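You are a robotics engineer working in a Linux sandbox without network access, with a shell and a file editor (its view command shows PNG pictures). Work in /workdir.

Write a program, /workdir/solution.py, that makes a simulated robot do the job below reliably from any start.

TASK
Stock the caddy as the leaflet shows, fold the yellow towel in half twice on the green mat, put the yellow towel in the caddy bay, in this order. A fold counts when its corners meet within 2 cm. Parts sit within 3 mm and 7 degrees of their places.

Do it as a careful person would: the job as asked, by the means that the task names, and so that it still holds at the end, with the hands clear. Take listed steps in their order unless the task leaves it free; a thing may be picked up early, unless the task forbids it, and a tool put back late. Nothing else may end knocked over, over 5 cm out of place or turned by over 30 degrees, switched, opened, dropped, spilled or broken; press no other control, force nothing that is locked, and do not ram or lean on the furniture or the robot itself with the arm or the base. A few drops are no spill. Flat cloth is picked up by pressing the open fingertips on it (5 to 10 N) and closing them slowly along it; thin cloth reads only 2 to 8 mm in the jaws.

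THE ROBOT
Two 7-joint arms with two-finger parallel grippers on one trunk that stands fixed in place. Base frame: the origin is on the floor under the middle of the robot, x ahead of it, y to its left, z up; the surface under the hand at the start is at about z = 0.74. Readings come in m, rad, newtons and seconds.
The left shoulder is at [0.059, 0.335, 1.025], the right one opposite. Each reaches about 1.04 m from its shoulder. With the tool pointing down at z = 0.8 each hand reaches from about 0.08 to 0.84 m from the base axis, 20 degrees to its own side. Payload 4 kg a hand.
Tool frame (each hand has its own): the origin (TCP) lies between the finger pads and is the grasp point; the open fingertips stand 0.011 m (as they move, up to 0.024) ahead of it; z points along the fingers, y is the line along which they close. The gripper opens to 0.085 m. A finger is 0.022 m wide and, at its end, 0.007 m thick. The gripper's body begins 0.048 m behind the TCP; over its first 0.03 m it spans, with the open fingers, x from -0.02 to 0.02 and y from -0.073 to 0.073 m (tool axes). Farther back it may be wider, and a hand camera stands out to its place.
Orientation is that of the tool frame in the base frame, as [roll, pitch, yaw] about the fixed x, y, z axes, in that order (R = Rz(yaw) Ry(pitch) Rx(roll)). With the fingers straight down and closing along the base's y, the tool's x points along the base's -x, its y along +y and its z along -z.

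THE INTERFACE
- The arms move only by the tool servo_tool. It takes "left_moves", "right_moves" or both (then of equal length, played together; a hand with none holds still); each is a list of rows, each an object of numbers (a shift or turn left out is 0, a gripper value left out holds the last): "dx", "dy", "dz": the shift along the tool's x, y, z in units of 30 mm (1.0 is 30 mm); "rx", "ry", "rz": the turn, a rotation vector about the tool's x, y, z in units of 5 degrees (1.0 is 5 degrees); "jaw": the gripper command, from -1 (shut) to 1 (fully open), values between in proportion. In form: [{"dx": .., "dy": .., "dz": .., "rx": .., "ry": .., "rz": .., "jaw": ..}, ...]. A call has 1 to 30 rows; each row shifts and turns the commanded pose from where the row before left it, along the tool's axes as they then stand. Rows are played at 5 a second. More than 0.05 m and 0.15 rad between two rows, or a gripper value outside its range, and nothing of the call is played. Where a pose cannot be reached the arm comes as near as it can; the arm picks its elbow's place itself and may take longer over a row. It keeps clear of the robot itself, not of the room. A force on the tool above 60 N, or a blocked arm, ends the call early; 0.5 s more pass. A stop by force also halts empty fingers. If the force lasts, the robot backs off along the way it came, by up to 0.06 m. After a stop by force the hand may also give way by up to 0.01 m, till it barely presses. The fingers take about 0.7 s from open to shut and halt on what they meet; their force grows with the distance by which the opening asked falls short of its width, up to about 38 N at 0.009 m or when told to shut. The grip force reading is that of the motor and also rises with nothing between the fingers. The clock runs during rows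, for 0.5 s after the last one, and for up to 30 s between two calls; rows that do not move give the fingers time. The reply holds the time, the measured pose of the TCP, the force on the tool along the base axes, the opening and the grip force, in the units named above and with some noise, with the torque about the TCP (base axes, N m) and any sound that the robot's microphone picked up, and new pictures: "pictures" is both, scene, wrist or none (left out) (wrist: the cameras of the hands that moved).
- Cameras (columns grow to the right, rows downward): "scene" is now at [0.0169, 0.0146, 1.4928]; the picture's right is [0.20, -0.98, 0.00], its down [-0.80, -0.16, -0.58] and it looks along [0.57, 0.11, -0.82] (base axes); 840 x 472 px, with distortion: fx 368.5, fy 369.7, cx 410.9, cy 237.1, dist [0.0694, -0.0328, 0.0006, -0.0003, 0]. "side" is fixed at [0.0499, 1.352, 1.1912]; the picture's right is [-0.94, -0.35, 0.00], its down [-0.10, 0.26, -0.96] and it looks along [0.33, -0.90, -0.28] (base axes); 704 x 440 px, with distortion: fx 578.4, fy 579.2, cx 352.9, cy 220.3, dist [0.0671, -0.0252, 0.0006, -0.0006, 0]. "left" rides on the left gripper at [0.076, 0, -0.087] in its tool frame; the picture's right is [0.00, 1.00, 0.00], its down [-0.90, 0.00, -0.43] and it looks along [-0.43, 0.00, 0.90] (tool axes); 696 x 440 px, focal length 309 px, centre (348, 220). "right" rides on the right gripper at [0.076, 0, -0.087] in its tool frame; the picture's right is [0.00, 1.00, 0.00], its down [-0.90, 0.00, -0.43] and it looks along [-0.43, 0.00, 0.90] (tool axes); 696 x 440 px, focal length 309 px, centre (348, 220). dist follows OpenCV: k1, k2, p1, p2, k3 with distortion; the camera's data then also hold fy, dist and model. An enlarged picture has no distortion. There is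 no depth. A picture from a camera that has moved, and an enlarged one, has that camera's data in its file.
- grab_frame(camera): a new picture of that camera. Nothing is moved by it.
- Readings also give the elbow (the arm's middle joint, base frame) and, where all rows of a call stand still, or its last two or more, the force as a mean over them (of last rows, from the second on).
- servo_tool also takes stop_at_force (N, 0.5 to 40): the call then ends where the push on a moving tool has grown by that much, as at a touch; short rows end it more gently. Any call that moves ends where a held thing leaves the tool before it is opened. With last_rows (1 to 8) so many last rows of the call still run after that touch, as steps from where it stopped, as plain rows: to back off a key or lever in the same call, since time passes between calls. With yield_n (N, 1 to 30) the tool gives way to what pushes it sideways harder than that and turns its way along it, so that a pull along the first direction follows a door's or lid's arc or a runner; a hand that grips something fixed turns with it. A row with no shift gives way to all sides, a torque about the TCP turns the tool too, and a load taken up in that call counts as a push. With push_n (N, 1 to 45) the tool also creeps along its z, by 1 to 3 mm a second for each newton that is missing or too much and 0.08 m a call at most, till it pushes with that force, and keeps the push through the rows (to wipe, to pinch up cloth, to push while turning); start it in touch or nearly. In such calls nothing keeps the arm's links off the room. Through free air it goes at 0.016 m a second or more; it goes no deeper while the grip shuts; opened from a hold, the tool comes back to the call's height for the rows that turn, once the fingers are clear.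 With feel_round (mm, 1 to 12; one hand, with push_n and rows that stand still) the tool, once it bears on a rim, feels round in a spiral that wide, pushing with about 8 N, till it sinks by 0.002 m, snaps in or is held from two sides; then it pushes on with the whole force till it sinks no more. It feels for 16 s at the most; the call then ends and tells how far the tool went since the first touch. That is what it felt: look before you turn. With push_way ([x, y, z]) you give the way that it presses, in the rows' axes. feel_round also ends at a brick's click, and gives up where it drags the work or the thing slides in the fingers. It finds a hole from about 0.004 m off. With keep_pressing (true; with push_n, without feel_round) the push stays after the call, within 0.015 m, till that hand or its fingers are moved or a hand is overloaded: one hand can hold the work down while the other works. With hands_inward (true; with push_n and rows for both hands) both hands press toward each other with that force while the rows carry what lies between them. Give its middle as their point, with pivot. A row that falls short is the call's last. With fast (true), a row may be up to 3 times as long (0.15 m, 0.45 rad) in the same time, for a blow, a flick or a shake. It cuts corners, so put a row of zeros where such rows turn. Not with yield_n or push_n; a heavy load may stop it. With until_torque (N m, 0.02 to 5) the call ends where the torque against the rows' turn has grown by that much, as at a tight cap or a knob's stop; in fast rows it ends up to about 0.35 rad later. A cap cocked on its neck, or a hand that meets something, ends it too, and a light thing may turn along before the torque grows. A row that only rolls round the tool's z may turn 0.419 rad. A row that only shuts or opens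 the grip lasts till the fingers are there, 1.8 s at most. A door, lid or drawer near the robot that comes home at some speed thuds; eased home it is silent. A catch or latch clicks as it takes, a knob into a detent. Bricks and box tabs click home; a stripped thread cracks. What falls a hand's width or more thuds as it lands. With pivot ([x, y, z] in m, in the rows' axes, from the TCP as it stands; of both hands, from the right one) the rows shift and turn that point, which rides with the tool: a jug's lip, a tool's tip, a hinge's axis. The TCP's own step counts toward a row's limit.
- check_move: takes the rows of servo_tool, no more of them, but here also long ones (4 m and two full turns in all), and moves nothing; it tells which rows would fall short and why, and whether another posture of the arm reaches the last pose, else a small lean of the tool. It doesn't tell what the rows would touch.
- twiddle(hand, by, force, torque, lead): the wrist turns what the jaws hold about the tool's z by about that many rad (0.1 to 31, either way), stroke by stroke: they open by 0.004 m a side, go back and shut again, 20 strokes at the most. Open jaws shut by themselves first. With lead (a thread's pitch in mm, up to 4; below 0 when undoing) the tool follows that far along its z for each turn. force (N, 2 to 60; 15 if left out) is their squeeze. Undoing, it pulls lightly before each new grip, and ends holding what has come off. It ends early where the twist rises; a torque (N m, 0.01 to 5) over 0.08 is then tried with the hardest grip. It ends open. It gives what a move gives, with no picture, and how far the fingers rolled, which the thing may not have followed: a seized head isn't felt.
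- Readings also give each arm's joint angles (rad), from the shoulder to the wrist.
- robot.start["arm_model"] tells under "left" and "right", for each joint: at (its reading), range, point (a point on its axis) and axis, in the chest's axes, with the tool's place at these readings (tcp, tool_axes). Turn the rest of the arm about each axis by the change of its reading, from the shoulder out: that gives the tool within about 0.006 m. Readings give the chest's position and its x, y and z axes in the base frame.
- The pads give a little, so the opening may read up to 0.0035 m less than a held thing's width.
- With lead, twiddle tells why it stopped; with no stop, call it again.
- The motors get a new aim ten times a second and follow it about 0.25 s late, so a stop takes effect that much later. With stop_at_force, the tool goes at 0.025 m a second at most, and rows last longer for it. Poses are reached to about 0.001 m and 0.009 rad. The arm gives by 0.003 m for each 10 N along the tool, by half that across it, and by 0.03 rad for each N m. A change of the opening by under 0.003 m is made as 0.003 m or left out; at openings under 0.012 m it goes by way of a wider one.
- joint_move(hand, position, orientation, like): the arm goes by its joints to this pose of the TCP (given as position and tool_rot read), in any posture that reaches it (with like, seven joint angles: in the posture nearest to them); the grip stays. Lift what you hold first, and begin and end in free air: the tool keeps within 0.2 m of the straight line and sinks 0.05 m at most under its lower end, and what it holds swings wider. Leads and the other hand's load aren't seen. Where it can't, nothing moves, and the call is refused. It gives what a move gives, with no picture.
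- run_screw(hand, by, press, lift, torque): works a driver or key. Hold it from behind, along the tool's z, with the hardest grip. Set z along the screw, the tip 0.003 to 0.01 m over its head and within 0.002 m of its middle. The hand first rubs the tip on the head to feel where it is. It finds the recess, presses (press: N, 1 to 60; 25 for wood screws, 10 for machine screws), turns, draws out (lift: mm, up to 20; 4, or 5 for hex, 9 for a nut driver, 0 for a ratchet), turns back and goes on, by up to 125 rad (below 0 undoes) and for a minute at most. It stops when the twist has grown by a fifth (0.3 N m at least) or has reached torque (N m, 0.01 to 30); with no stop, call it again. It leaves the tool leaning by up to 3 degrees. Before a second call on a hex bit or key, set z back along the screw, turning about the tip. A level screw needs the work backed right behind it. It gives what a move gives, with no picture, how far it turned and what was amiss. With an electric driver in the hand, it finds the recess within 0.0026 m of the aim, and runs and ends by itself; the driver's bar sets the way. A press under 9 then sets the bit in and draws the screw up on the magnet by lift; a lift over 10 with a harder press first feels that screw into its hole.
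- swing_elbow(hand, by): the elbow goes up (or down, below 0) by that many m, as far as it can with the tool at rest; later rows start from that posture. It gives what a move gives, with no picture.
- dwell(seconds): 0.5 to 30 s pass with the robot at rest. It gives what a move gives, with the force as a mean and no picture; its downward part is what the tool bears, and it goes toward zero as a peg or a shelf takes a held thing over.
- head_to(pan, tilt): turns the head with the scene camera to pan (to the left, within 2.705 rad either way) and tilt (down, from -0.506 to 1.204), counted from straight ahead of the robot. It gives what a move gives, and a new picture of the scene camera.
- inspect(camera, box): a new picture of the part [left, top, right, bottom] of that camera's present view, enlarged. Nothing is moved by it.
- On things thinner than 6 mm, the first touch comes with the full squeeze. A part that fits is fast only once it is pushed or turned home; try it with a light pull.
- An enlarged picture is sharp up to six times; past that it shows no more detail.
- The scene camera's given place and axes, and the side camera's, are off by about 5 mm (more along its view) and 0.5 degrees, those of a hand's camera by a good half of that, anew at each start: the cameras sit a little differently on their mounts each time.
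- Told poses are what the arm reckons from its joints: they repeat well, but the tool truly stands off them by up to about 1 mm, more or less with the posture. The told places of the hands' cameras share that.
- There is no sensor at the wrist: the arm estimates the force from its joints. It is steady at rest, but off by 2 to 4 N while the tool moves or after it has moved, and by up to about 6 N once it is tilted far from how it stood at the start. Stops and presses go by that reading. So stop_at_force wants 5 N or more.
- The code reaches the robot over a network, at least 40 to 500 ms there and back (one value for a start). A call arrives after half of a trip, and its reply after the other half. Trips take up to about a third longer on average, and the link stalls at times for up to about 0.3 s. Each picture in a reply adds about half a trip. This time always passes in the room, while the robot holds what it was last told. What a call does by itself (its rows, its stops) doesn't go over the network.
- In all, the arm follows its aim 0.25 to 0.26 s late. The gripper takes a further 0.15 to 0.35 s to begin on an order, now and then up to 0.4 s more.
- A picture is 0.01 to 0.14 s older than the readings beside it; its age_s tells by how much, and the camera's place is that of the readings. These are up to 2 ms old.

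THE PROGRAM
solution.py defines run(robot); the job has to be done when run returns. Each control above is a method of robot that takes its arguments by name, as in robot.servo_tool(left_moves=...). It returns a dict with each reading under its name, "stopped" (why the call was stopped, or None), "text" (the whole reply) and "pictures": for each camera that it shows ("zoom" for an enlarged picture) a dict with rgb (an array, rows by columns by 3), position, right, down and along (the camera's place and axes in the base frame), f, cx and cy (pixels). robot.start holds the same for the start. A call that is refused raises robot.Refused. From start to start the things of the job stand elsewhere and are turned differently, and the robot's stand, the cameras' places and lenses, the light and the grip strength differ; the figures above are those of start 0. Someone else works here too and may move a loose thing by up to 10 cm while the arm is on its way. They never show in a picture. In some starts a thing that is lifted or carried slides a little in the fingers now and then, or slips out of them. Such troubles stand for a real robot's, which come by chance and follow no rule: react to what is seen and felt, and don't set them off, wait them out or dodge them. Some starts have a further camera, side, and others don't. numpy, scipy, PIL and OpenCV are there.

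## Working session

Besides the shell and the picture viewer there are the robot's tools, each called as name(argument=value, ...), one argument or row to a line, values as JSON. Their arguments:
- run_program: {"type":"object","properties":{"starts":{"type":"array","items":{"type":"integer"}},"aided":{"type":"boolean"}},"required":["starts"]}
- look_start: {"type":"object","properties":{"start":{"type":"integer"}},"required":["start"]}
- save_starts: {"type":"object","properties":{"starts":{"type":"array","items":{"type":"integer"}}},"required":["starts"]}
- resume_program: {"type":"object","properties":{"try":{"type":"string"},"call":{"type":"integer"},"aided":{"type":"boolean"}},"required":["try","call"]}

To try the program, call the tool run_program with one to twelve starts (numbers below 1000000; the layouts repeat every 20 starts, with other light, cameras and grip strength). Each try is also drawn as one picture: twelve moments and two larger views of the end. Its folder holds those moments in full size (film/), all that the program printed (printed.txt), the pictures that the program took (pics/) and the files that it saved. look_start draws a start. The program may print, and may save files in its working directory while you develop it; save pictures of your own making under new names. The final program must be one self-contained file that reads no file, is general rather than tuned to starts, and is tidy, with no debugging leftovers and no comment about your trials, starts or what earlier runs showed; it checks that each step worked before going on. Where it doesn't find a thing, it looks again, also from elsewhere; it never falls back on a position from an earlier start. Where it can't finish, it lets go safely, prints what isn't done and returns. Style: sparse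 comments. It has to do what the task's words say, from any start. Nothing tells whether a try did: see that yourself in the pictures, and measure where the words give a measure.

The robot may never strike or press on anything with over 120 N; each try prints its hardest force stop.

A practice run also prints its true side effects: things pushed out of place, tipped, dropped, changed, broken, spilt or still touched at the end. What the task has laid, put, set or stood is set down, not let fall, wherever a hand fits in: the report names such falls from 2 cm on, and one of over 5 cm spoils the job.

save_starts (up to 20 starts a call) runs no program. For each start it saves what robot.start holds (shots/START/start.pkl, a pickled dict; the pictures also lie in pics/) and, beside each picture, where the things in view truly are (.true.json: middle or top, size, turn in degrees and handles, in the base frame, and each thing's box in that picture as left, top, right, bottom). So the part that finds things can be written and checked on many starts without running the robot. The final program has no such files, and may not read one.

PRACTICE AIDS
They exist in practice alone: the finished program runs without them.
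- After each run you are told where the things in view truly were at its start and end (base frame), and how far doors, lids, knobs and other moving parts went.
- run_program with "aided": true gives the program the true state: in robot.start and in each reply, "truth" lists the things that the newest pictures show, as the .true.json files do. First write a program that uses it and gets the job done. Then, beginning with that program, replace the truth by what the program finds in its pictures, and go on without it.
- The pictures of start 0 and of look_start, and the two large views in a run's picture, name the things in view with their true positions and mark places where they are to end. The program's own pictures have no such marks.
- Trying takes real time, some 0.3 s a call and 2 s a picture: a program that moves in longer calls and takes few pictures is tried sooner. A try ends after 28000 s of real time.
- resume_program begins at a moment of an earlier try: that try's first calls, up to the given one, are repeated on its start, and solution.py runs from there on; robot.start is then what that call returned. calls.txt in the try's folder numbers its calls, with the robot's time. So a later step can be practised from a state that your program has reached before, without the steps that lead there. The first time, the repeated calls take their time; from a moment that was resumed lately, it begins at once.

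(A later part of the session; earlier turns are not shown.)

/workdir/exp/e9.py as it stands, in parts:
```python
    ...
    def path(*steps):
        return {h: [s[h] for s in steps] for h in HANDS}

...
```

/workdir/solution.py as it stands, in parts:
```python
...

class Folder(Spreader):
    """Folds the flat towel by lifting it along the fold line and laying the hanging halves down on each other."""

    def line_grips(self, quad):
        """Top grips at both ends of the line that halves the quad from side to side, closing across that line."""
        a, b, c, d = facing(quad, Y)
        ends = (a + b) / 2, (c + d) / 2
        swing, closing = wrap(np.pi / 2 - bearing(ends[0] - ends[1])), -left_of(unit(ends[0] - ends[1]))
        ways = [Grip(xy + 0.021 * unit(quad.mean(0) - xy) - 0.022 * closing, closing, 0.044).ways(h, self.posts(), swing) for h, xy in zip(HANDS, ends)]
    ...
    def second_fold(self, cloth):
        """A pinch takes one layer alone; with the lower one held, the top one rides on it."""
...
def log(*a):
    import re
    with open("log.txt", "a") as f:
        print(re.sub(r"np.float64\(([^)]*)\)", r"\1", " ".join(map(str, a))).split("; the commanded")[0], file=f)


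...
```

```bash
cd /workdir && for f in v3 v4 v5 v7 w1 w3; do echo "######## $f"; cat exp/$f.py | cut -c1-170; done
```

```text
######## v3


def side_look(b, name, xy):
    target = at(xy, MAT + 0.005)
    R = down(-np.pi / 2, -0.9 * Y)
    p = target - R @ [0.035, 0, 0.09]
    b.go({"left": [(at(p, 0.9), R, 0.085), (p,)]})
    zoom(b, "left", name, (148, 90, 548, 330))
    b.rise(["left"])


def run(robot):
    b = resumed(robot, 10)
    b.jaw = {h: -1.0 for h in HANDS}
    bar = Bar(b)
    end, drop = bar.middle, 0.135
    for n, (over, low) in enumerate(((0.0, 0.007), (0.5, 0.009), (0.0, 0.009))):
        bar.go((end, low))
        ridges = {h: b.fingertips(h)[:2] for h in HANDS}
        poses = {h: (b.pos(h), b.rot(h)) for h in HANDS}
        if over:
            path = {}
            for h in HANDS:
                R = Rot.from_rotvec([0, over, 0]).as_matrix() @ b.rot(h)
                path[h] = [(b.fingertips(h) + 0.002 * UP - SHUT_TIP * R[:, 2], R), (None,), (None,), poses[h]]
            b.go(path, spin=0.5)
        gaps(b, "laid %d" % n, -X, Y, True)
        b.let_go({h: -X for h in HANDS}, 0.02, 0.0)
        gaps(b, "free", -X, Y, True)
        cloth = b.survey_towel()
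        log("top", towel(b)["top_z"], "edge before ridge", [mm(cloth.reach(ridges[h], -X, np.outer(np.linspace(-0.01, 0.01, 3), Y))) for h in HANDS])
        side_look(b, "s%d" % n, ridges["left"] + 0.03 * X + 0.02 * Y)
        w, tilt = 0.042, 0.16
        path, close = {}, {}
        for h in HANDS:
            R = Rot.from_rotvec([0, -tilt, 0]).as_matrix() @ poses[h][1]
            across = R[:, 1] * np.sign(R[0, 1])
            heel = at(ridges[h] + 0.003 * X, MAT + 0.0085)
            pose = lambda w: heel - w / 2 * across - tip(w) * R[:, 2]
            path[h] = [(at(pose(w), 0.93), R, w), (pose(w) + 0.03 * UP,), (pose(w),)]
            close[h] = [(pose(v), None, v) for v in (0.036, 0.03, 0.024, 0.018, 0.013)] + [(pose(0.004), None, 0.0)] * 6
        b.go({h: p[:2] for h, p in path.items()})
        b.go({h: p[2:] for h, p in path.items()}, speed=0.05)
        show(b, "down")
        b.go(close)
        show(b, "shut")
        b.go({h: [(b.pos(h) + 0.02 * UP,)] for h in HANDS}, speed=0.06)
        bar = Bar(b)
        bar.go((bar.middle + 0.03 * X, 0.08), (bar.middle + 0.1 * X, drop + 0.02), (end + (drop + 0.008) * X, drop + 0.04), speed=0.1)
        hanging(b)
        bar.lay(end, -X, drop, 0.008, 0.011)
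    gaps(b, "laid end", -X, Y, True)
######## v4


def side_look(b, name, xy):
    target = at(xy, MAT + 0.005)
    R = down(-np.pi / 2, -0.9 * Y)
    p = target - R @ [0.035, 0, 0.09]
    b.go({"left": [(at(p, 0.9), R, 0.085), (p,)]})
    zoom(b, "left", name, (148, 90, 548, 330))
    b.rise(["left"])


def run(robot):
    b = resumed(robot, 10)
    drop, posts = 0.12, b.posts()
    for n, (w, tilt) in enumerate(((0.05, 0.06), (0.05, 0.06), (0.06, 0.05))):
        cloth = b.survey_towel()
        drawing("it%02d" % n, b.view, cloth)
        gaps(b, "before", -X, Y)
        edge = cloth.centre - X * cloth.reach(cloth.centre, -X, np.outer(np.linspace(-0.01, 0.01, 3), Y))
        grip = min(Grip(edge - 0.006 * X, X, w, tilt).ways("left", posts), key=lambda g: g.cost)
        b.hover({"left": grip})
        b.pinch({"left": grip})
        gaps(b, "pinched", -X, Y, True)
        xy = b.fingertips("left")[:2]
        end = np.array([0.42, xy[1]])
        P = lambda xy, z: posture("left", xy, z, grip.yaw, posts)
        b.go({"left": [P(xy + 0.03 * X, 0.08), P(xy + 0.09 * X, drop + 0.02), P(xy + 0.09 * X, drop + 0.07), P(end + (drop + 0.01) * X, drop + 0.07)]}, speed=0.1)
        hanging(b)
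        snap(b, "h%d" % n, b.note(robot.grab_frame(camera="side")), "side")
        start = end + (drop + 0.01) * X
        b.go({"left": [P(start, drop + 0.008), P(start - 0.05 * X, drop - 0.027), P(end + 0.03 * X, 0.035), P(end, 0.013)]}, speed=0.08)
        gaps(b, "laid", -X, Y, True)
        b.let_go({"left": -X}, 0.02, 0.02)
        gaps(b, "free", -X, Y, True)
        side_look(b, "s%d" % n, end + 0.05 * X + 0.08 * Y)
    drawing("it09", b.view, b.survey_towel())
######## v5


def side_look(b, name, xy):
    target = at(xy, MAT + 0.005)
    R = down(-np.pi / 2, -0.9 * Y)
    p = target - R @ [0.035, 0, 0.09]
    b.go({"left": [(at(p, 0.9), R, 0.085), (p,)]})
    zoom(b, "left", name, (148, 90, 548, 330))
    b.rise(["left"])


def clamp(b, grips):
    poses = {h: grip.pose() for h, grip in grips.items()}
    b.go({h: [(p + 0.03 * UP, R), (p + 0.009 * UP,)] for h, (p, R) in poses.items()}, speed=0.1)
    rows = {}
    for h, grip in grips.items():
        widths = np.linspace(grip.w, 0.014, 8)
        slide = np.sign(poses[h][1][:2, 1] @ grip.closing) * (widths[0] - widths[1]) / 2 / 0.03
        jaws = list(2 * widths / MAX_OPEN - 1)
        rows[h] = [{"jaw": jaws[0]}] * 4 + [{"dy": slide * (i > 0), "jaw": j} for i, j in enumerate(jaws[1:] + jaws[-1:])]
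    b.play(rows, push_n=5)
    log("   down", [round(1000 * (b.fingertips(h)[2] - MAT), 1) for h in grips], [round(b.force(h)[2], 1) for h in grips], [grips[h].side for h in grips])
    gaps(b, "gathered", -X, Y, True)
    b.go({h: [(b.pos(h) + 0.003 * UP,), (None,)] + [(b.pos(h) + at(0.004 * grips[h].closing, z / 1000), None, 0.0) for z in (3, 3, 3, 3, 3, 6, 12, 20)] for h in grips})
    log("   pinched", [b.width(h) for h in grips])
    gaps(b, "pinched", -X, Y, True)


def run(robot):
    b = resumed(robot, 10)
    b.stocked = []
    posts = b.posts()
    for n, w in enumerate(WS):
        cloth = b.survey_towel()
        drawing("it%02d" % n, b.view, cloth)
        gaps(b, "before", -X, Y)
        lanes = np.linspace(-0.01, 0.01, 3)
        front = cloth.centre - X * (cloth.reach(cloth.centre, -X, np.outer(lanes, Y)) - 0.025)
        ways = []
        for h, s, inset in zip(HANDS, (1, -1), (0.02, 0.013)):
            xy = front + s * Y * (cloth.reach(front, s * Y, np.outer(lanes, X)) - inset)
            xy = xy - X * (cloth.reach(xy, -X, np.outer(lanes, Y) * 0.7) + 0.006)
            ways.append([g for g in Grip(xy, X, w, 0.06).ways(h, posts) if abs(g.side) in (0.05, 0.1)])
        grips = best_pair(*ways)[0]
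        b.hover(grips)
        clamp(b, grips)
        bar = Bar(b)
        drop = 0.16 - w + 0.012
        end = np.array([0.42, 0.21])
        bar.go((bar.middle + 0.03 * X, 0.08), (bar.middle + 0.09 * X, drop + 0.02), (end + (drop + 0.02) * X, drop + 0.05), angle=np.pi / 2, speed=0.1)
        hanging(b)
        bar.lay(end, -X, drop, 0.02, 0.012)
        gaps(b, "laid", -X, Y, True)
        b.let_go({h: -X for h in HANDS}, 0.02, 0.0)
        gaps(b, "free", -X, Y, True)
        b.go({"right": [(np.array([0.42, -0.15, 1.05]),)]})
        side_look(b, "s%d" % n, end + 0.05 * X + 0.08 * Y)
    drawing("it09", b.view, b.survey_towel())


WS = (0.044, 0.044, 0.052)
######## v7


def clamp(b, grips, stack):
    poses, paths = {}, {}
    for h, g in grips.items():
        heel = g.xy + g.w * g.closing

        def pose(w, z, shift=0.0):
            R = down(g.yaw, stack / (max(w, 0.014) + 0.007) * g.closing + g.side * heading(g.yaw))
            across = R[:, 1] * np.sign(R[:2, 1] @ g.closing)
            return at(heel, MAT + z + stack + 0.011 * abs(np.sin(g.side))) - w / 2 * across - tip(w) * R[:, 2], R

        widths = np.linspace(g.w, 0.014, 9)
        poses[h] = [pose(g.w, 0.03), pose(g.w, 0.005)]
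        paths[h] = [(*pose(g.w, 0.005), g.w)] * 4 + [(*pose(v, 0.005), w) for v, w in zip(widths, list(widths[1:]) + [0.014])]
    b.go(poses, speed=0.1)
    b.go(paths, push_n=5)
    log("   down", [round(1000 * (b.fingertips(h)[2] - MAT), 1) for h in grips], [round(b.force(h)[2], 1) for h in grips], [grips[h].side for h in grips])
    gaps(b, "gathered", -X, Y, True)
    zoom(b, "left", "gl%d" % b.round)
    zoom(b, "right", "gr%d" % b.round)
    b.go({h: [(b.pos(h) + at(0.004 * k * grips[h].closing, z / 1000), None, 0.0) for k, z in ((0, 0.5), (0.5, 1), (1, 1.5), (1, 1.5), (1, 2), (1, 2), (1, 6), (1, 12), (1,
    log("   pinched", [b.width(h) for h in grips])
    gaps(b, "pinched", -X, Y, True)


def run(robot):
    b = resumed(robot, 10)
    b.stocked = []
    posts = b.posts()
    for b.round, (w, stack) in enumerate(WS):
        cloth = b.survey_towel()
        drawing("it%02d" % b.round, b.view, cloth)
        gaps(b, "before", -X, Y)
        quad = cloth.quad()
        k = np.argmin((quad + np.roll(quad, -1, 0))[:, 0])
        v = unit(quad[k] - quad[(k + 1) % 4])
        u = -left_of(v)
        lanes = np.linspace(-0.01, 0.01, 3)
        front = cloth.centre - u * (cloth.reach(cloth.centre, -u, np.outer(lanes, v)) - 0.025)
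        ways = []
        for h, s, inset in zip(HANDS, (1, -1), (0.02, 0.02)):
            xy = front + s * v * (cloth.reach(front, s * v, np.outer(lanes, u)) - inset)
            xy = xy - u * (cloth.reach(xy, -u, np.outer(lanes, v) * 0.7) + 0.005)
            ways.append([g for g in Grip(xy, u, w, 0.08).ways(h, posts) if abs(g.side) in (0.05, 0.1)])
        grips = best_pair(*ways)[0]
        b.hover(grips)
        clamp(b, grips, stack)
        bar = Bar(b)
        drop = 0.16 - w + 0.012
        end = np.array([0.42, 0.21])
        bar.go((bar.middle + 0.03 * X, 0.08), (bar.middle + 0.09 * X, drop + 0.02), (end + (drop + 0.02) * X, drop + 0.05), angle=np.pi / 2, length=bar.length + 0.002, sp
        hanging(b)
        bar.lay(end, -X, drop, 0.02, 0.012)
        gaps(b, "laid", -X, Y, True)
        b.let_go({h: -X for h in HANDS}, 0.02, 0.02)
        gaps(b, "free", -X, Y, True)
    drawing("it09", b.view, b.survey_towel())


WS = ((0.05, 0.0045),) * 4
######## w1


def run(robot):
    b = resumed(robot)
    bar, way = Bar(b), -heading(b.caddy[2])
    drop, drag, low = 0.137, 0.011, 0.014
    end = placed(b.caddy, BAY + (-0.064, 0.0))
    start = end - (drop + drag) * way
    pts = np.array([(*start, drop + 0.008), (*(start + (0.04 + drag) * way), drop - 0.02 - 0.7 * drag), (*(end - 0.03 * way), low + 0.022), (*end, low)])
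    path = [pts[0]] + [p for a, c, n in zip(pts, pts[1:], (3, 3, 1)) for p in np.linspace(a, c, n + 1)[1:]]
    for i, p in enumerate(path):
        bar.go((p[:2], p[2]), speed=0.08)
        b.note(robot.grab_frame(camera="scene"))
        log(i, mm(p), mm(C(b)[[1, 2, 3, 0]] - [0, 0, FLOOR]))
        side_zoom(b, "s%02d" % i, at(placed(b.caddy, BAY), 0.8))
    b.let_go({h: way for h in HANDS}, 0.02, 0.0)
    b.note(robot.grab_frame(camera="scene"))
    log("free", mm(C(b)[[1, 2, 3, 0]] - [0, 0, FLOOR]))
    side_zoom(b, "s99", at(placed(b.caddy, BAY), 0.8))
    t = at(placed(b.caddy, BAY + (0.03, 0.08)), FLOOR)
    R = down(-np.pi / 2, (0, -0.45))
    b.park("right")
    b.fly("left", t - R @ [0.01, 0, 0.07], R, MAX_OPEN)
    zoom(b, "left", "s99b", (148, 60, 548, 312))
######## w3


def trace(b, tag, box=(258, 215, 438, 330), pic=True):
    b.n = getattr(b, "n", 0) + 1
    if pic:
        zoom(b, "left", "t%02d" % b.n, box)
    b.note(b.robot.grab_frame(camera="scene"))
    t = towel(b)
    if t and not hasattr(b, "order"):
        b.order = list(np.argsort(C(b)[:, 2] + 1e-4 * np.arange(4)))
    c = C(b)[b.order] - [0, 0, MAT]
    log("%02d" % b.n, tag, [round(1000 * b.width(h), 1) for h in HANDS], mm(b.fingertips("left") - [0, 0, MAT]), mm(c), "max", mm(np.linalg.norm(c[:, None] - c, axis=-1).


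_ways = Grip.ways


def outward_ways(self, hand, *a, **k):
    found = _ways(self, hand, *a, **k)
    return [w for w in found if hand == "right" or np.sin(w.yaw) < 0] or found


Grip.ways = outward_ways


def clamp(self, grips):
    for h, d in zip(HANDS, V["depth"]):
        grips[h].w = d + 0.007
    self.go({h: [(*g.heeled(g.w, z), g.w) for z in (0.035, 0.01)] for h, g in grips.items()}, speed=0.1)
    paths = {}
    for h, g in grips.items():
        widths = np.linspace(g.w, 0.005, V.get("n", 8))
        shifts = np.linspace(0, V["drift"], len(widths))
        poses = [(g.heeled(v, 0.01)[0] + at(s * g.closing, 0), g.heeled(v, 0.01)[1]) for v, s in zip(widths, shifts)]
        paths[h] = [(*poses[0], g.w)] * 5 + [(*p, w) for p, w in zip(poses, [*widths[1:-1], 0.0, 0.0])] + [(None,)] * 3
    self.go(paths, push_n=V["force"])
    trace(self, "shut")
    self.go({h: [(self.pos(h) + 0.02 * UP,)] for h in grips}, speed=0.04)
    trace(self, "up")


Folder.clamp = clamp


def run(robot):
    b = resumed(robot)
    cloth = b.survey_towel()
    log(V)
    trace(b, "before", pic=False)
    drop = b.take_square(cloth) + 0.026 - V["depth"][0] - V["drift"]
    bar = Bar(b)
    end = np.array([max(b.mat[0] - 0.16, 0.41), b.mat[1] - 0.06])
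    bar.go((bar.middle + 0.03 * X, 0.08), (bar.middle + 0.09 * X, drop + 0.02), (end + (drop + 0.02) * X, drop + 0.05), angle=np.pi / 2, speed=0.1)
    trace(b, "hang", pic=False)
    bar.lay(end, -X, drop, 0.012, 0.012)
    b.go({h: [(b.pos(h) - at(0.01 * X, 0), None, 0.02)] + [(None,)] * 4 + [(b.pos(h) - at(0.01 * X, -0.03),)] for h in HANDS}, speed=0.06)
    trace(b, "off", box=(258, 150, 438, 265))
```

```bash
cd /workdir && python3 - <<'E'
import os,glob,re,time
seen={}
for d in sorted(glob.glob('runs/*')):
    n=os.path.basename(d)[:3]
    seen.setdefault(n,[]).append(d)
exps={f:open(f).read().strip() for f in glob.glob('exp/*.py') if 'dbg' not in f and 'prim' not in f}
for n,ds in seen.items():
    p=ds[0]+'/solution.py'
    if not os.path.exists(p): continue
    s=open(p).read().strip()
    best=[os.path.basename(f) for f,t in exps.items() if t[-200:] in s[-400:]]
    print(n,len(ds),time.strftime('%H:%M',time.gmtime(os.path.getmtime(p))),best,end=' | ')
E
```

```text
002 1 18:31 [] | 003 1 18:35 ['e1.py'] | 004 3 18:38 ['e2.py'] | 005 8 18:44 ['e3.py'] | 006 1 18:52 [] | 007 1 18:56 [] | 008 1 19:00 [] | 009 1 19:03 ['e4.py'] | 010 12 19:21 ['e5.py'] | 011 1 19:31 ['e6.py'] | 012 1 19:37 ['e7.py'] | 013 1 19:40 ['e7.py'] | 014 12 19:49 ['t8.py', 'e9.py'] | 015 1 20:04 ['t8.py', 'e9.py'] | 016 1 20:12 ['e10.py'] | 017 1 20:17 ['e11.py'] | 018 1 20:22 ['e12.py'] | 019 12 20:36 [] | 020 2 20:54 ['r1.py'] | 021 12 21:07 ['res2.py', 'u8.py', 'v2.py', 'u9.py', 'r3.py'] | 022 1 21:37 ['u1.py'] | 023 1 21:45 ['u2.py'] | 024 1 21:53 ['u3.py'] | 025 1 22:07 ['u4.py'] | 026 1 22:14 ['u5.py'] | 027 1 22:24 ['u6.py'] | 028 1 22:28 ['u7.py'] | 029 1 22:34 ['res2.py', 'u8.py', 'v2.py', 'u9.py', 'r3.py'] | 030 1 22:42 ['u9.py'] | 031 1 23:03 ['v1.py'] | 032 1 23:07 ['res2.py',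 'u8.py', 'v2.py', 'u9.py', 'r3.py'] | 033 1 23:36 ['res2.py', 'u8.py', 'v2.py', 'u9.py', 'r3.py'] | 034 1 23:44 ['v3.py'] | 035 1 23:53 ['v4.py'] | 036 1 00:00 ['v5.py'] | 037 1 00:06 ['v6.py'] | 038 1 00:11 ['v7.py'] | 039 1 00:21 ['v8.py'] | 040 12 00:30 ['res2.py', 'u8.py', 'v2.py', 'u9.py', 'r3.py'] | 041 1 00:50 ['w1.py'] | 042 1 01:14 ['w2.py'] | 043 1 01:27 ['w3.py'] | 044 1 01:29 ['w3.py'] | 045 1 01:30 ['w3.py'] | 046 1 01:36 [] | 047 1 01:39 [] | 048 1 01:50 [] | 049 1 01:52 ['i1.py'] | 050 1 01:55 ['i2.py'] | 051 1 02:00 ['i3.py'] | 052 1 02:01 ['i3.py'] | 053 1 02:13 ['i4.py'] | 054 1 02:27 ['i5.py'] | 055 12 02:33 ['res2.py', 'u8.py', 'v2.py', 'u9.py', 'r3.py'] | 056 1 02:57 ['p1.py'] | 057 1 03:01 ['p2.py'] | 058 1 03:03 ['p1.py'] | 059 1 03:06 ['p1.py'] | 060 12 03:12 ['res2.py', 'u8.py', 'v2.py', 'u9.py', 'r3.py'] | 061 1 03:42 ['q1.py'] | 062 1 03:52 ['q2.py'] | 063 1 03:53 ['q2.py'] | 064 1 04:03 ['q3.py'] | 065 12 04:10 ['res2.py', 'u8.py', 'v2.py', 'u9.py', 'r3.py'] | 066 1 04:41 [] | 067 1 04:54 [] | 068 1 05:12 ['s1.py'] | 069 12 05:25 ['res2.py', 'u8.py', 'v2.py', 'u9.py', 'r3.py'] | 070 1 06:07 ['s2.py'] | 071 1 06:16 ['s3.py'] | 072 1 06:28 ['res2.py', 'u8.py', 'v2.py', 'u9.py', 'r3.py'] | 073 1 06:30 ['res2.py', 'u8.py', 'v2.py', 'u9.py', 'r3.py'] | 074 1 06:38 ['res2.py', 'u8.py', 'v2.py', 'u9.py', 's4.py', 'r3.py'] | 075 1 06:44 ['res2.py', 'u8.py', 'v2.py', 'u9.py', 's4.py', 'r3.py'] | 076 12 06:53 ['r4.py', 'r2.py'] | 077 1 07:21 ['res2.py', 'u8.py', 'v2.py', 'u9.py', 's4.py', 'r3.py'] | 078 12 07:30 ['r4.py', 'r2.py'] | 079 1 08:02 ['res2.py', 'u8.py', 'v2.py', 'u9.py', 's4.py', 'r3.py'] | 080 1 08:17 ['res2.py', 'u8.py', 'v2.py', 'u9.py', 's4.py', 'r3.py'] | 081 12 08:29 ['g1.py'] | 082 1 08:52 ['s5.py'] | 083 1 08:57 ['s5.py'] | 084 1 09:04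 ['s5.py'] | 085 1 09:09 ['s5.py'] | 086 1 09:17 ['s5.py'] | 087 1 09:25 ['s5.py'] | 088 1 09:29 ['s6.py'] | 089 1 09:32 ['s5.py'] | 090 1 09:40 ['s5.py'] | 091 1 09:44 ['s5.py'] | 092 12 09:52 ['r4.py'] | 093 1 10:28 ['x1.py'] | 094 1 10:37 ['y1.py'] | 095 12 10:47 ['y2.py'] | 096 1 11:23 ['z1.py'] | 097 1 11:31 ['z2.py'] | 098 1 11:38 ['z3.py'] | 099 12 11:54 ['a9.py'] | 
```

```bash
cd /workdir && python3 - <<'E'
import glob,re
prev=None
for n in ('021','032','040','055','060','065','069','076','078','081','092','095'):
    ds=sorted(glob.glob('runs/%s_*'%n))
    s=open(ds[0]+'/solution.py').read()
    m=re.search(r'    def second_fold.*?(?=\n    def )',s,re.S)
    doc=re.search(r'"""(.*?)"""',m.group(0),re.S).group(1)[:160] if m and '"""' in m.group(0) else None
    res=[]
    for d in ds:
        try: L=open(d+'/log.txt').read()
        except: continue
        for l in L.split('\n'):
            if 'gaps fold2' in l:
                k=re.search(r'max (\d+)',l); res.append(k.group(1) if k else 'X')
    print(n,bool(m),doc,res)
E
python3 - <<'E'
import re,glob
s=open(sorted(glob.glob('/workdir/runs/021_*'))[0]+'/solution.py').read()
i=s.find('class Folder'); print(s[i:i+7000])
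E
```

```text
021 True None []
032 True None ['25']
040 True None ['60', '98', '26', '17', '23']
055 True None ['14', '16', '32', '34', '31', '33', '13', '18', '46']
060 True None []
065 True None ['X', 'X', '88', 'X', 'X', '62']
069 True None ['23', '25', '37', '14', '20', '18', '17', '28', '29', '21']
076 True The left hand takes the bare strip of the lower layer, and the upper layer rides on it. ['30', '32', '19', '42', '35', '29', '37', '33', '37', '27']
078 True The left hand takes the bare strip of the lower layer, and the upper layer rides on it. ['18', 'X', 'X', '16', '46', 'X', '34', '19', '26', '43', 'X', '70']
081 True Takes both layers at the right end and lays them over on the left end. ['X', 'X', 'X', '40', 'X']
092 True A pinch takes one layer alone; with the lower one held, the top one rides on it. ['16', '21', '14', '21', 'X']
095 True A pinch takes one layer alone; with the lower one held, the top one rides on it. ['14', '54', '46', '50', '46', '36', '54']
class Folder(Bench):
    """Spreads the towel, folds it twice and lays it in the caddy."""

    def fingertips(self, hand):
        return self.pos(hand) + SHUT_TIP * self.rot(hand)[:, 2]

    def holds_cloth(self, hand):
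        return self.jaw[hand] < -0.99 and self.width(hand) > 0.001

    def survey_towel(self):
        way = heading(outward("left", self.mat))
        aside = np.array([min(self.mat[0], 0.45), self.mat[1] - 0.45, 1.05])
        self.go({"left": [(at(self.mat - 0.12 * way, 1.12), down(bearing(-way), 0.42 * way), MAX_OPEN)],
                 "right": [(aside, down(outward("right", aside) + np.pi), 0.04)]}, speed=0.24)
        self.view = self.look("left")
        return Cloth(self.view, self.mat, Plan(self.mat, 0.36, 0.0015, MAT + 0.003))

    def pinch(self, cloth, spots, ways):
        """Pinches at these spots after a closer look at each; False, with nothing held, if that fails."""
        poses = {h: spots[h].pose(cloth, spots[h].tip, *ways[h][1:4]) for h in spots}
        high = {h: at(p[:2] + 0.03 * (len(spots) - 1) * np.sign(SHOULDER[h][1]) * Y, 0.95) for h, (p, R) in poses.items()}
        self.go({h: [(high[h], reaching(h, high[h], *yaw_lean(R)), spots[h].w), (p + 0.06 * UP, R)] for h, (p, R) in poses.items()}, speed=0.22)
        for h, spot in spots.items():
            close = Cloth(self.look(h), self.mat, Plan(spot.tip, 0.1, 0.001, MAT + 0.002))
            tip_xy = close.farthest(-spot.inward, spot.tip, 0.018)
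            if tip_xy is None or norm(self.pos(h) - poses[h][0] - 0.06 * UP) > 0.006:
                log("NOT THERE", h, tip_xy)
                self.rise(spots)
                return False
            poses[h] = spot.pose(close, tip_xy, *ways[h][1:4])
            log("   tip", h, mm(tip_xy), "moved", mm(tip_xy - spot.tip), "true", nearest_corner(self, tip_xy), "top" * int(spot.on_top), "side %.2f" % ways[h][3])
        self.go({h: [(p + 0.025 * UP, R), (p + 0.005 * UP,)] for h, (p, R) in poses.items()}, speed=0.1)
        rows = {}
        for h, spot in spots.items():
            widths = np.linspace(spot.w, 0.012 + 0.25 * max(spot.w - 0.033, 0), 6)
            slide = np.sign(poses[h][1][:2, 1] @ ways[h][1]) * (widths[0] - widths[1]) / 2 / 0.03
            rows[h] = [{"jaw": self.jaw[h]}] * 4 + [{"dy": slide, "jaw": 2 * w / MAX_OPEN - 1} for w in widths[1:]]
        self.play(rows, push_n=5)
        self.go({h: [(self.pos(h) + z / 1000 * UP, None, 0.0) for z in (1, 1.5, 2, 2.5, 3, 3.5, 4, 6, 12, 20, 28)] for h in spots})
        log("   pinched", [self.width(h) for h in spots], [nearest_corner(self, self.fingertips(h)) for h in spots])
        if all(map(self.holds_cloth, spots)):
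            return True
        self.go({h: [(self.pos(h) - 0.02 * UP,)] for h in spots}, speed=0.1)
        self.let_go({h: -ways[h][1] for h in spots}, 0.04)
        return False

    def rise(self, hands):
        self.go({h: [self.leaning(h, at(self.pos(h)[:2] + k * np.sign(SHOULDER[h][1]) * Y, max(self.pos(h)[2], z))) for k, z in ((0, 0.88), (0.03, 0.96))] for h in hands})

    def let_go(self, ways, w, sweep=0.015):
        """Opens toward each hand's way and strokes on along it, so that the pinched end lies down flat."""
        start = {h: self.pos(h) for h in ways}
        self.go({h: [(start[h] + at(way * w * k / 4, 0), None, w * k / 2) for k in (1, 2)] + [(None,)] * 2 for h, way in ways.items()})
        self.go({h: [self.leaning(h, start[h] + at(way * (w / 2 + k * sweep), z)) for k, z in ((1, 0.008), (1.3, 0.05))] for h, way in ways.items()}, speed=0.05)
        self.let_go_at = [p[:2] for p in start.values()]
        self.rise(ways)

    def shake_out(self, cloth):
        """Hangs the towel from one outlying point and draws it down across the mat, which leaves a corner at its tail."""
        tips = sorted(cloth.tips(), key=lambda t: -0.05 * t[1] - norm(cloth.rim[t[0]] - cloth.centre) - self.dice.normal(0, 0.01))
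        posts = self.posts()
        for i, _ in tips:
            spot = Spot(cloth.rim[i], cloth.inward(i), cloth.inward(i), 0.045, slack=1.2)
            ways = spot.ways(cloth, "left", posts)
            if ways:
                break
        else:
            raise Unfinished("the towel is out of reach")
        drawing("it%02d" % self.round, self.view, cloth, [spot.tip])
        if not self.pinch(cloth, {"left": spot}, {"left": ways[0]}):
            return
        way, start = unit((0.6, 0.8)), self.mat - 0.15
        stops = ((self.fingertips("left"), 0.15), (start, 0.46), (start, 0.42), (start + 0.36 * way, 0.07), (start + 0.42 * way, 0.015))
        yaws = (ways[0][2], *[bearing(way) + np.pi / 2] * 4)
        path = [posture("left", xy, height, yaw, posts) for (xy, height), yaw in zip(stops, yaws)]
        self.go({"left": [path[0], posture("left", stops[0][0], 0.36, yaws[0], posts), path[1]]})
        self.go({"left": path[2:]}, speed=0.12)
        self.let_go({"left": way}, 0.04)

    def choose_pair(self, cloth):
        """Two points that likely lie on one edge of the towel, with the ways to pinch them, and whether they are its corners."""
        posts, like = self.posts(), dict(cloth.tips())
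        pairs = [(i, j) for i in like for j in like if i != j]
        for i in [i for i in like if like[i] > 0.2]:
            after, before = cloth.legs(i)
            pairs += [(i, after), (before, i)]
        options = []
        for i, j in pairs:
            d, stray, q = norm(cloth.rim[i] - cloth.rim[j]), cloth.stray(i, j), [like.get(k, 0.0) for k in (i, j)]
            stale = sum(norm(cloth.rim[k] - xy) < 0.06 for k in (i, j) for xy in self.let_go_at)
            if d > 0.11 and (j - i) % len(cloth.rim) < len(cloth.rim) / 2:
                score = 0.12 * sum(np.sqrt(q)) + 0.5 * min(d, 0.62 - d) - (2 - 1.5 * np.sqrt(min(q))) * stray - 0.06 * stale
                clean = cloth.area > 0.7 * SIDE ** 2 and min(q) > 0.1 and 0.27 < d < 0.335 and stray < 0.015
                options.append((score + self.dice.normal(0, 0.002 * self.round), i, j, clean))
        best = (0.1, None)
        for score, i, j, clean in sorted(options)[::-1]:
            if score < best[0]:
                break
            n = left_of(unit(cloth.rim[j] - cloth.rim[i]))
            for ends in ((i, j), (j, i)):
                angle = bearing(cloth.rim[ends[0]] - cloth.rim[ends[1]])
                for fold in {clean, False}:
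                    swing = wrap((SKEW if fold else np.pi / 2) - angle)
                    if abs(swing) < 2.0:
                        layered = [cloth.area < 0.6 * SIDE ** 2 and like.get(k, 0) > 0.2 and min(norm(cloth.rim[e] - cloth.rim[k]) for e in cloth.legs(k)) > 0.12 for k in ends]
                        spots = {h: Spot(cloth.rim[k], cloth.inward(k), n, 0.04 if top or cloth.area < 0.6 * SIDE ** 2 else 0.033, top, 0.0 if fold else 1.6)
                                 for h, k, top in zip(HANDS, ends, layered)}
                        ways, cost = pair_ways(cloth, spots, posts, swing)
                        if sco
```

```bash
cd /workdir && cat exp/g1.py | cut -c1-200; for d in runs/081_*; do echo "## $d"; grep -E "gaps (fold1|clamped|lifted|hanging|laid|fold2|over|down|both|mid)|pinched |LOST|NO GRIPS" $d/log.txt | grep -v "pinched \[" | cut -c1-170; done
```

```text
V = dict(strip=0, w=0.032, short=0.014, sweep=0.03, slant=0, dip=0.0034)
DIPS = (0.0026, 0.0034, 0.0042, 0.005)


def trial(b, cloth, kind, dip, n, y=0.0):
    a, c, _, _ = facing(cloth.quad(), X)
    along = unit(c - a)
    out = -left_of(along)

    def make(cl):
        if kind == "S":
            xy = (a + c) / 2 + y * along
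            return Grip(xy + out * (cl.reach(xy, out, np.outer(np.linspace(-0.008, 0.008, 3), along)) + 0.005), -out, 0.036, 0.1)
        return b.plough(cl, c, along, out, int(kind == "D"))

    ways = make(cloth).ways("left", b.posts(), side_cost=10.0)
    g = min(ways, key=lambda w: w.cost)
    b.hover({"left": g})
    g.xy = make(b.close_look("left", g.xy, 0.09)).xy
    before = np.array(towel(b)["own_corners"])
    log("TRIAL", kind, dip, g.side)
    try:
        b.clamp({"left": g}, 24, dip)
    except Lost:
        log("RESULT", kind, dip, "empty")
        return
    zoom(b, "left", "tr%d" % n, (198, 160, 498, 350))
    b.note(b.robot.grab_frame(camera="scene"))
    now = np.array(towel(b)["own_corners"])
    near = sorted(np.argsort(np.linalg.norm(before[:, :2] - c, axis=1))[:2], key=lambda i: before[i, 2])
    log("RESULT", kind, dip, "w", b.width("left"), "stagger", mm((before[near[1]] - before[near[0]])[:2] @ -g.closing), "z", mm(now[near, 2] - MAT))
    b.move("left", b.pos("left") - 0.021 * UP, speed=0.08)
    b.let_go({"left": -g.closing}, 0.016, 0.025)


def run(robot):
    k = which(robot)
    V.update(slant=k % 2, dip=DIPS[1 + k // 2 % 2], short=(0.014, 0.02)[k % 2])
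    b = Folder(robot)
    view = View(robot.start["pictures"]["scene"])
    b.find_caddy()
    guess = b.caddy
    for h in HANDS:
        b.calibrate(h)
    b.mat = find_mat(view)[0] + (b.caddy - guess)[:2]
    log("cal", [b.mount[h].round(5).tolist() for h in HANDS], b.caddy.round(4).tolist(), b.mat.round(4).tolist())
    log("V", V)
    b.stocked = list(range(8))
    b.dice, b.let_go_at, b.laid, b.ironed = np.random.default_rng(0), [], X, []
    b.folds = b.flips = b.tries = b.unfoldings = b.refusals = 0
    for b.round in range(30):
        cloth = b.survey_towel()
        progress(b, cloth)
        if b.state["clock"] > 270:
            return
        (short, stray), share = cloth.flaws(), cloth.area / AREA
        try:
            if share > 0.97 and short.max() < 0.016 and stray < 0.018:
                b.first_fold(cloth)
                break
            if not (share > 0.92 and b.smooth(cloth)):
                b.flatten(cloth, False)
        except Lost:
            b.recover()
    b.folds = 1
    b.round += 1
    cloth = b.survey_towel()
    progress(b, cloth)
    log("HALF at", b.state["clock"])
    if k % 3 == 0 or True:
        for n, y in enumerate((-0.05, 0.04)):
            trial(b, cloth, "S", DIPS[(k + 2 * n) % 4], n, y)
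    if k >= 6:
        for n in (2, 3, 4):
            trial(b, b.survey_towel(), "DE"[(k + n) % 2], DIPS[(k // 2 + n) % 4], n)
    try:
        b.round += 1
        cloth = b.survey_towel()
        progress(b, cloth)
        b.second_fold(cloth)
        b.round += 1
        b.folds = 2
        cloth = b.survey_towel()
        progress(b, cloth)
        b.check_square(cloth, b.view, 0.1, 1)
        if true_gap(b, 2) < 0.035:
            b.carry(cloth)
            b.lies_in_bay()
    except Lost:
        log("LOST2")
## runs/081_start0
## runs/081_start1
   pinched line [0.0024, 0.0036]
   gaps fold1 [((3, 0), [-2, 23, 4]), ((2, 1), [20, 25, 5])]
LOST2
## runs/081_start10
   pinched line [0.0023, 0.0023]
   gaps fold1 [((0, 3), [-9, -11, 18]), ((1, 2), [1, -4, 6])]
   gaps laid [((0, 1), [-113, -159, 0]), ((2, 3), [-74, 25, 2])]
   gaps fold2 [((0, 3), [-75, 25, 6]), ((1, 2), [140, 161, 10])]
## runs/081_start11
## runs/081_start2
   pinched line [0.0029, 0.0024]
   gaps fold1 [((0, 3), [2, -4, 1]), ((1, 2), [-3, -3, 11])]
LOST2
## runs/081_start3
## runs/081_start4
   pinched line [0.0027, 0.002]
   gaps fold1 [((1, 2), [3, 3, 3]), ((0, 3), [-16, 19, 14])]
   gaps laid [((2, 3), [-11, -6, 18]), ((1, 0), [-116, -99, 17])]
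   gaps fold2 [((2, 3), [17, -4, 0]), ((1, 0), [-77, -109, 14])]
## runs/081_start5
   pinched line [0.0029, 0.0023]
   gaps fold1 [((0, 1), [-17, -1, 15]), ((3, 2), [0, 0, 13])]
   gaps laid [((0, 1), [0, -3, 3]), ((3, 2), [98, 96, 9])]
   gaps fold2 [((0, 1), [4, -2, 3]), ((3, 2), [152, 97, 11])]
## runs/081_start6
LOST False [0.0032, 0.0] [([305, 450, 1136], [0, -56, 0], array([ 0.5,  2.5, -2.3]), (-1.5485554839484041, array([0., 0.])), (-1.546595042572475, array([0.00151959, 0.003
## runs/081_start7
   pinched line [0.0028, 0.0023]
   gaps fold1 [((0, 3), [-12, -6, 2]), ((2, 1), [0, -2, 4])]
LOST2
## runs/081_start8
   pinched line [0.0024, 0.0024]
   gaps fold1 [((3, 2), [1, -5, 19]), ((0, 1), [-7, 16, 8])]
   gaps laid [((2, 1), [2, 4, 17]), ((3, 0), [-89, -75, 7])]
   gaps fold2 max 40 [(3, [0, 0, 1]), (2, [-3, 21, 1]), (1, [20, 27, 9]), (0, [23, -5, 17])]
## runs/081_start9
   pinched line [0.0023, 0.0023]
   gaps fold1 [((2, 1), [0, -19, 21]), ((3, 0), [-5, -9, 16])]
   gaps laid [((1, 2), [-8, 0, 0]), ((0, 3), [-90, -111, 10])]
   gaps fold2 [((0, 3), [-139, -122, 25]), ((1, 2), [-6, 4, 0])]
```

```bash
cd /workdir && python3 - <<'E'
import re,glob
for n in ('055','069'):
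    s=open(sorted(glob.glob('/workdir/runs/%s_*'%n))[0]+'/solution.py').read()
    m=re.search(r'    def second_fold.*?(?=\n    def )',s,re.S); print('#####',n); print(m.group(0))
E
for d in runs/055_* runs/069_*; do echo "## $d"; grep -E "gaps (fold1|fold2|in bay|released)" $d/log.txt | cut -c1-150; done
```

```text
##### 055
    def second_fold(self, grips, length):
        self.hover(grips)
        self.centre_grip("left", grips["left"], -0.005)
        zoom(self, "left", "zb%02d" % self.round)
        self.centre_grip("right", grips["right"], 0.011)
        aims(self, grips)
        self.gather(grips)
        p, inward = self.pos("left"), at(-0.025 * left_of(grips["left"].closing), 0)
        self.go({"left": [(p + 0.005 * UP,), (p + 0.03 * UP, None, 0.034), (p + inward + 0.03 * UP,)]}, speed=0.08)
        zoom(self, "left", "zg%02d" % self.round)
        self.move("left", p + inward + 0.004 * UP, speed=0.06)
        self.nip(grips, 0.0026)
        bar, drop = Bar(self), length / 2 - 0.017
        end = np.array([max(self.mat[0] - 0.16, 0.4), self.mat[1] - 0.06])
        bar.go((bar.middle, drop + 0.03), speed=0.1)
        bar.go((end + (drop + 0.04) * X, drop + 0.03), angle=np.pi / 2, speed=0.1)
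        hanging(self)
        bar.lay(end, -X, drop, 0.04, 0.011)
        self.let_go({h: -X for h in HANDS}, 0.02, 0.0)
        gaps(self, "fold2", -X, Y, True)

##### 069
    def second_fold(self, grips, length):
        self.hover(grips)
        self.centre_grip("left", grips["left"], -0.005)
        zoom(self, "left", "zb%02d" % self.round)
        self.centre_grip("right", grips["right"], 0.011)
        aims(self, grips)
        self.gather(grips)
        p, inward = self.pos("left"), at(-0.025 * left_of(grips["left"].closing), 0)
        self.go({"left": [(p + 0.005 * UP,), (p + 0.03 * UP, None, 0.034), (p + inward + 0.03 * UP,)]}, speed=0.08)
        zoom(self, "left", "zg%02d" % self.round)
        self.move("left", p + inward + 0.004 * UP, speed=0.06)
        self.nip(grips, 0.0026)
        bar, drop = Bar(self), length / 2 - 0.017
        end = np.array([placed(self.caddy, BAY)[0] - 0.004, self.mat[1] - 0.14])
        bar.go((bar.middle, drop + 0.03), speed=0.1)
        bar.lay(end, -Y, drop, 0.1, 0.011, 0.0)
        self.let_go({h: -Y for h in HANDS}, 0.02, 0.0)
        gaps(self, "fold2", -Y, X, True)

## runs/055_start0
## runs/055_start1
   gaps fold1 [((1, 0), [-26, 22, 7]), ((2, 3), [-2, 5, 16])]
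   gaps fold2 max 14 [(3, [0, 0, 1]), (2, [-6, 4, 3]), (1, [-4, -9, 4]), (0, [-3, -2, 15])]
## runs/055_start10
   gaps fold1 [((3, 0), [-1, 3, 1]), ((2, 1), [0, 9, 12])]
   gaps fold2 max 16 [(1, [0, 0, 1]), (3, [-15, 5, 2]), (2, [-8, 6, 3]), (0, [-13, 2, 5])]
## runs/055_start11
   gaps fold1 [((3, 0), [0, 2, 14]), ((2, 1), [-2, 8, 1])]
   gaps fold2 max 32 [(1, [0, 0, 3]), (2, [-28, 12, 7]), (3, [-25, 15, 11]), (0, [-22, 11, 23])]
## runs/055_start2
   gaps fold1 [((1, 2), [-1, 7, 18]), ((0, 3), [2, 15, 0])]
   gaps fold2 max 34 [(0, [0, 0, 1]), (1, [6, 1, 2]), (3, [30, -16, 3]), (2, [9, -3, 21])]
## runs/055_start3
   gaps fold1 [((1, 2), [3, 7, 10]), ((0, 3), [1, 12, 13])]
   gaps fold2 max 31 [(0, [0, 0, 1]), (3, [18, 5, 1]), (1, [25, 19, 3]), (2, [11, 10, 11])]
## runs/055_start4
## runs/055_start5
   gaps fold1 [((0, 3), [9, -16, 20]), ((1, 2), [-20, -17, 1])]
   gaps fold2 max 33 [(2, [0, 0, 1]), (1, [11, -13, 3]), (0, [-7, 7, 5]), (3, [8, -7, 31])]
## runs/055_start6
   gaps fold1 [((1, 2), [-1, 2, 1]), ((0, 3), [-2, 1, 9])]
   gaps fold2 max 13 [(3, [0, 0, 1]), (0, [-7, 4, 4]), (1, [-11, 4, 6]), (2, [-9, 6, 9])]
## runs/055_start7
   gaps fold1 [((0, 3), [8, -6, 6]), ((1, 2), [-7, -6, 2])]
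   gaps fold2 max 18 [(1, [0, 0, 1]), (2, [7, 1, 1]), (0, [-7, 3, 5]), (3, [3, -10, 13])]
## runs/055_start8
## runs/055_start9
   gaps fold1 [((0, 1), [0, -5, 11]), ((3, 2), [5, -2, 1])]
   gaps fold2 max 46 [(0, [0, 0, 4]), (2, [27, -24, 7]), (1, [40, 20, 10]), (3, [2, 15, 10])]
## runs/069_start0
   gaps fold1 [((0, 3), [4, -4, 1]), ((1, 2), [3, -1, 2])]
## runs/069_start1
   gaps fold1 [((1, 2), [-3, 5, 0]), ((0, 3), [4, 9, 2])]
   gaps fold2 max 23 [(2, [0, 0, 4]), (1, [-10, 2, 6]), (3, [-3, -20, 7]), (0, [-12, 1, 8])]
   gaps fold1 [((1, 0), [1, 3, 9]), ((2, 3), [11, 17, 13])]
   gaps fold1 [((2, 1), [1, -13, 5]), ((3, 0), [15, -9, 4])]
## runs/069_start10
   gaps fold1 [((1, 0), [-11, -1, 1]), ((2, 3), [0, 7, 1])]
   gaps fold2 max 25 [(0, [0, 0, 1]), (1, [-15, -3, 1]), (2, [-16, 9, 3]), (3, [7, 9, 3])]
   gaps fold1 [((2, 3), [7, -4, 15]), ((1, 0), [2, -1, 9])]
   gaps fold1 [((3, 2), [-2, 1, 1]), ((0, 1), [4, 3, 2])]
   gaps fold2 max 37 [(0, [0, 0, 1]), (2, [37, 4, 1]), (3, [31, 2, 1]), (1, [25, -10, 7])]
## runs/069_start11
   gaps fold1 [((0, 3), [1, -2, 13]), ((1, 2), [-3, -3, 4])]
   gaps fold2 max 14 [(0, [0, 0, 1]), (3, [9, 2, 1]), (1, [1, 4, 11]), (2, [2, 6, 13])]
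   gaps fold1 [((2, 1), [-3, -8, 3]), ((3, 0), [4, -2, 1])]
   gaps fold2 max 20 [(2, [0, 0, 3]), (3, [-6, -1, 4]), (1, [12, -7, 11]), (0, [-2, -1, 13])]
## runs/069_start2
   gaps fold1 [((2, 3), [-2, 0, 1]), ((1, 0), [5, 4, 6])]
   gaps fold1 [((2, 3), [-5, -2, 0]), ((1, 0), [1, 0, 9])]
   gaps fold2 max 18 [(2, [0, 0, 1]), (3, [15, 4, 2]), (1, [-1, 1, 3]), (0, [1, 0, 13])]
## runs/069_start3
## runs/069_start4
   gaps fold1 [((0, 3), [-5, -6, 5]), ((1, 2), [-2, -5, 2])]
   gaps fold1 [((0, 3), [-2, -4, 1]), ((1, 2), [-2, -4, 4])]
   gaps fold2 max 17 [(3, [0, 0, 1]), (0, [-10, -1, 4]), (1, [-11, 2, 12]), (2, [-10, 3, 14])]
## runs/069_start5
## runs/069_start6
   gaps fold1 [((2, 1), [4, -14, 10]), ((3, 0), [2, -4, 3])]
   gaps fold2 max 28 [(2, [0, 0, 1]), (3, [-2, -4, 2]), (1, [25, -11, 3]), (0, [3, 0, 9])]
## runs/069_start7
   gaps fold1 [((2, 3), [1, -7, 8]), ((1, 0), [8, 4, 20])]
   gaps fold2 max 29 [(3, [0, 0, 1]), (1, [-16, -4, 2]), (2, [-14, -1, 2]), (0, [-10, -12, 25])]
## runs/069_start8
   gaps fold1 [((0, 1), [14, -20, 1]), ((2, 3), [-34, 11, 2])]
## runs/069_start9
   gaps fold1 [((1, 2), [-3, 1, 0]), ((0, 3), [0, 5, 7])]
   gaps fold2 max 21 [(0, [0, 0, 1]), (2, [14, -16, 1]), (1, [3, -13, 3]), (3, [3, -2, 11])]
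   gaps fold1 [((2, 3), [7, 12, 8]), ((1, 0), [-38, -1, 6])]
```

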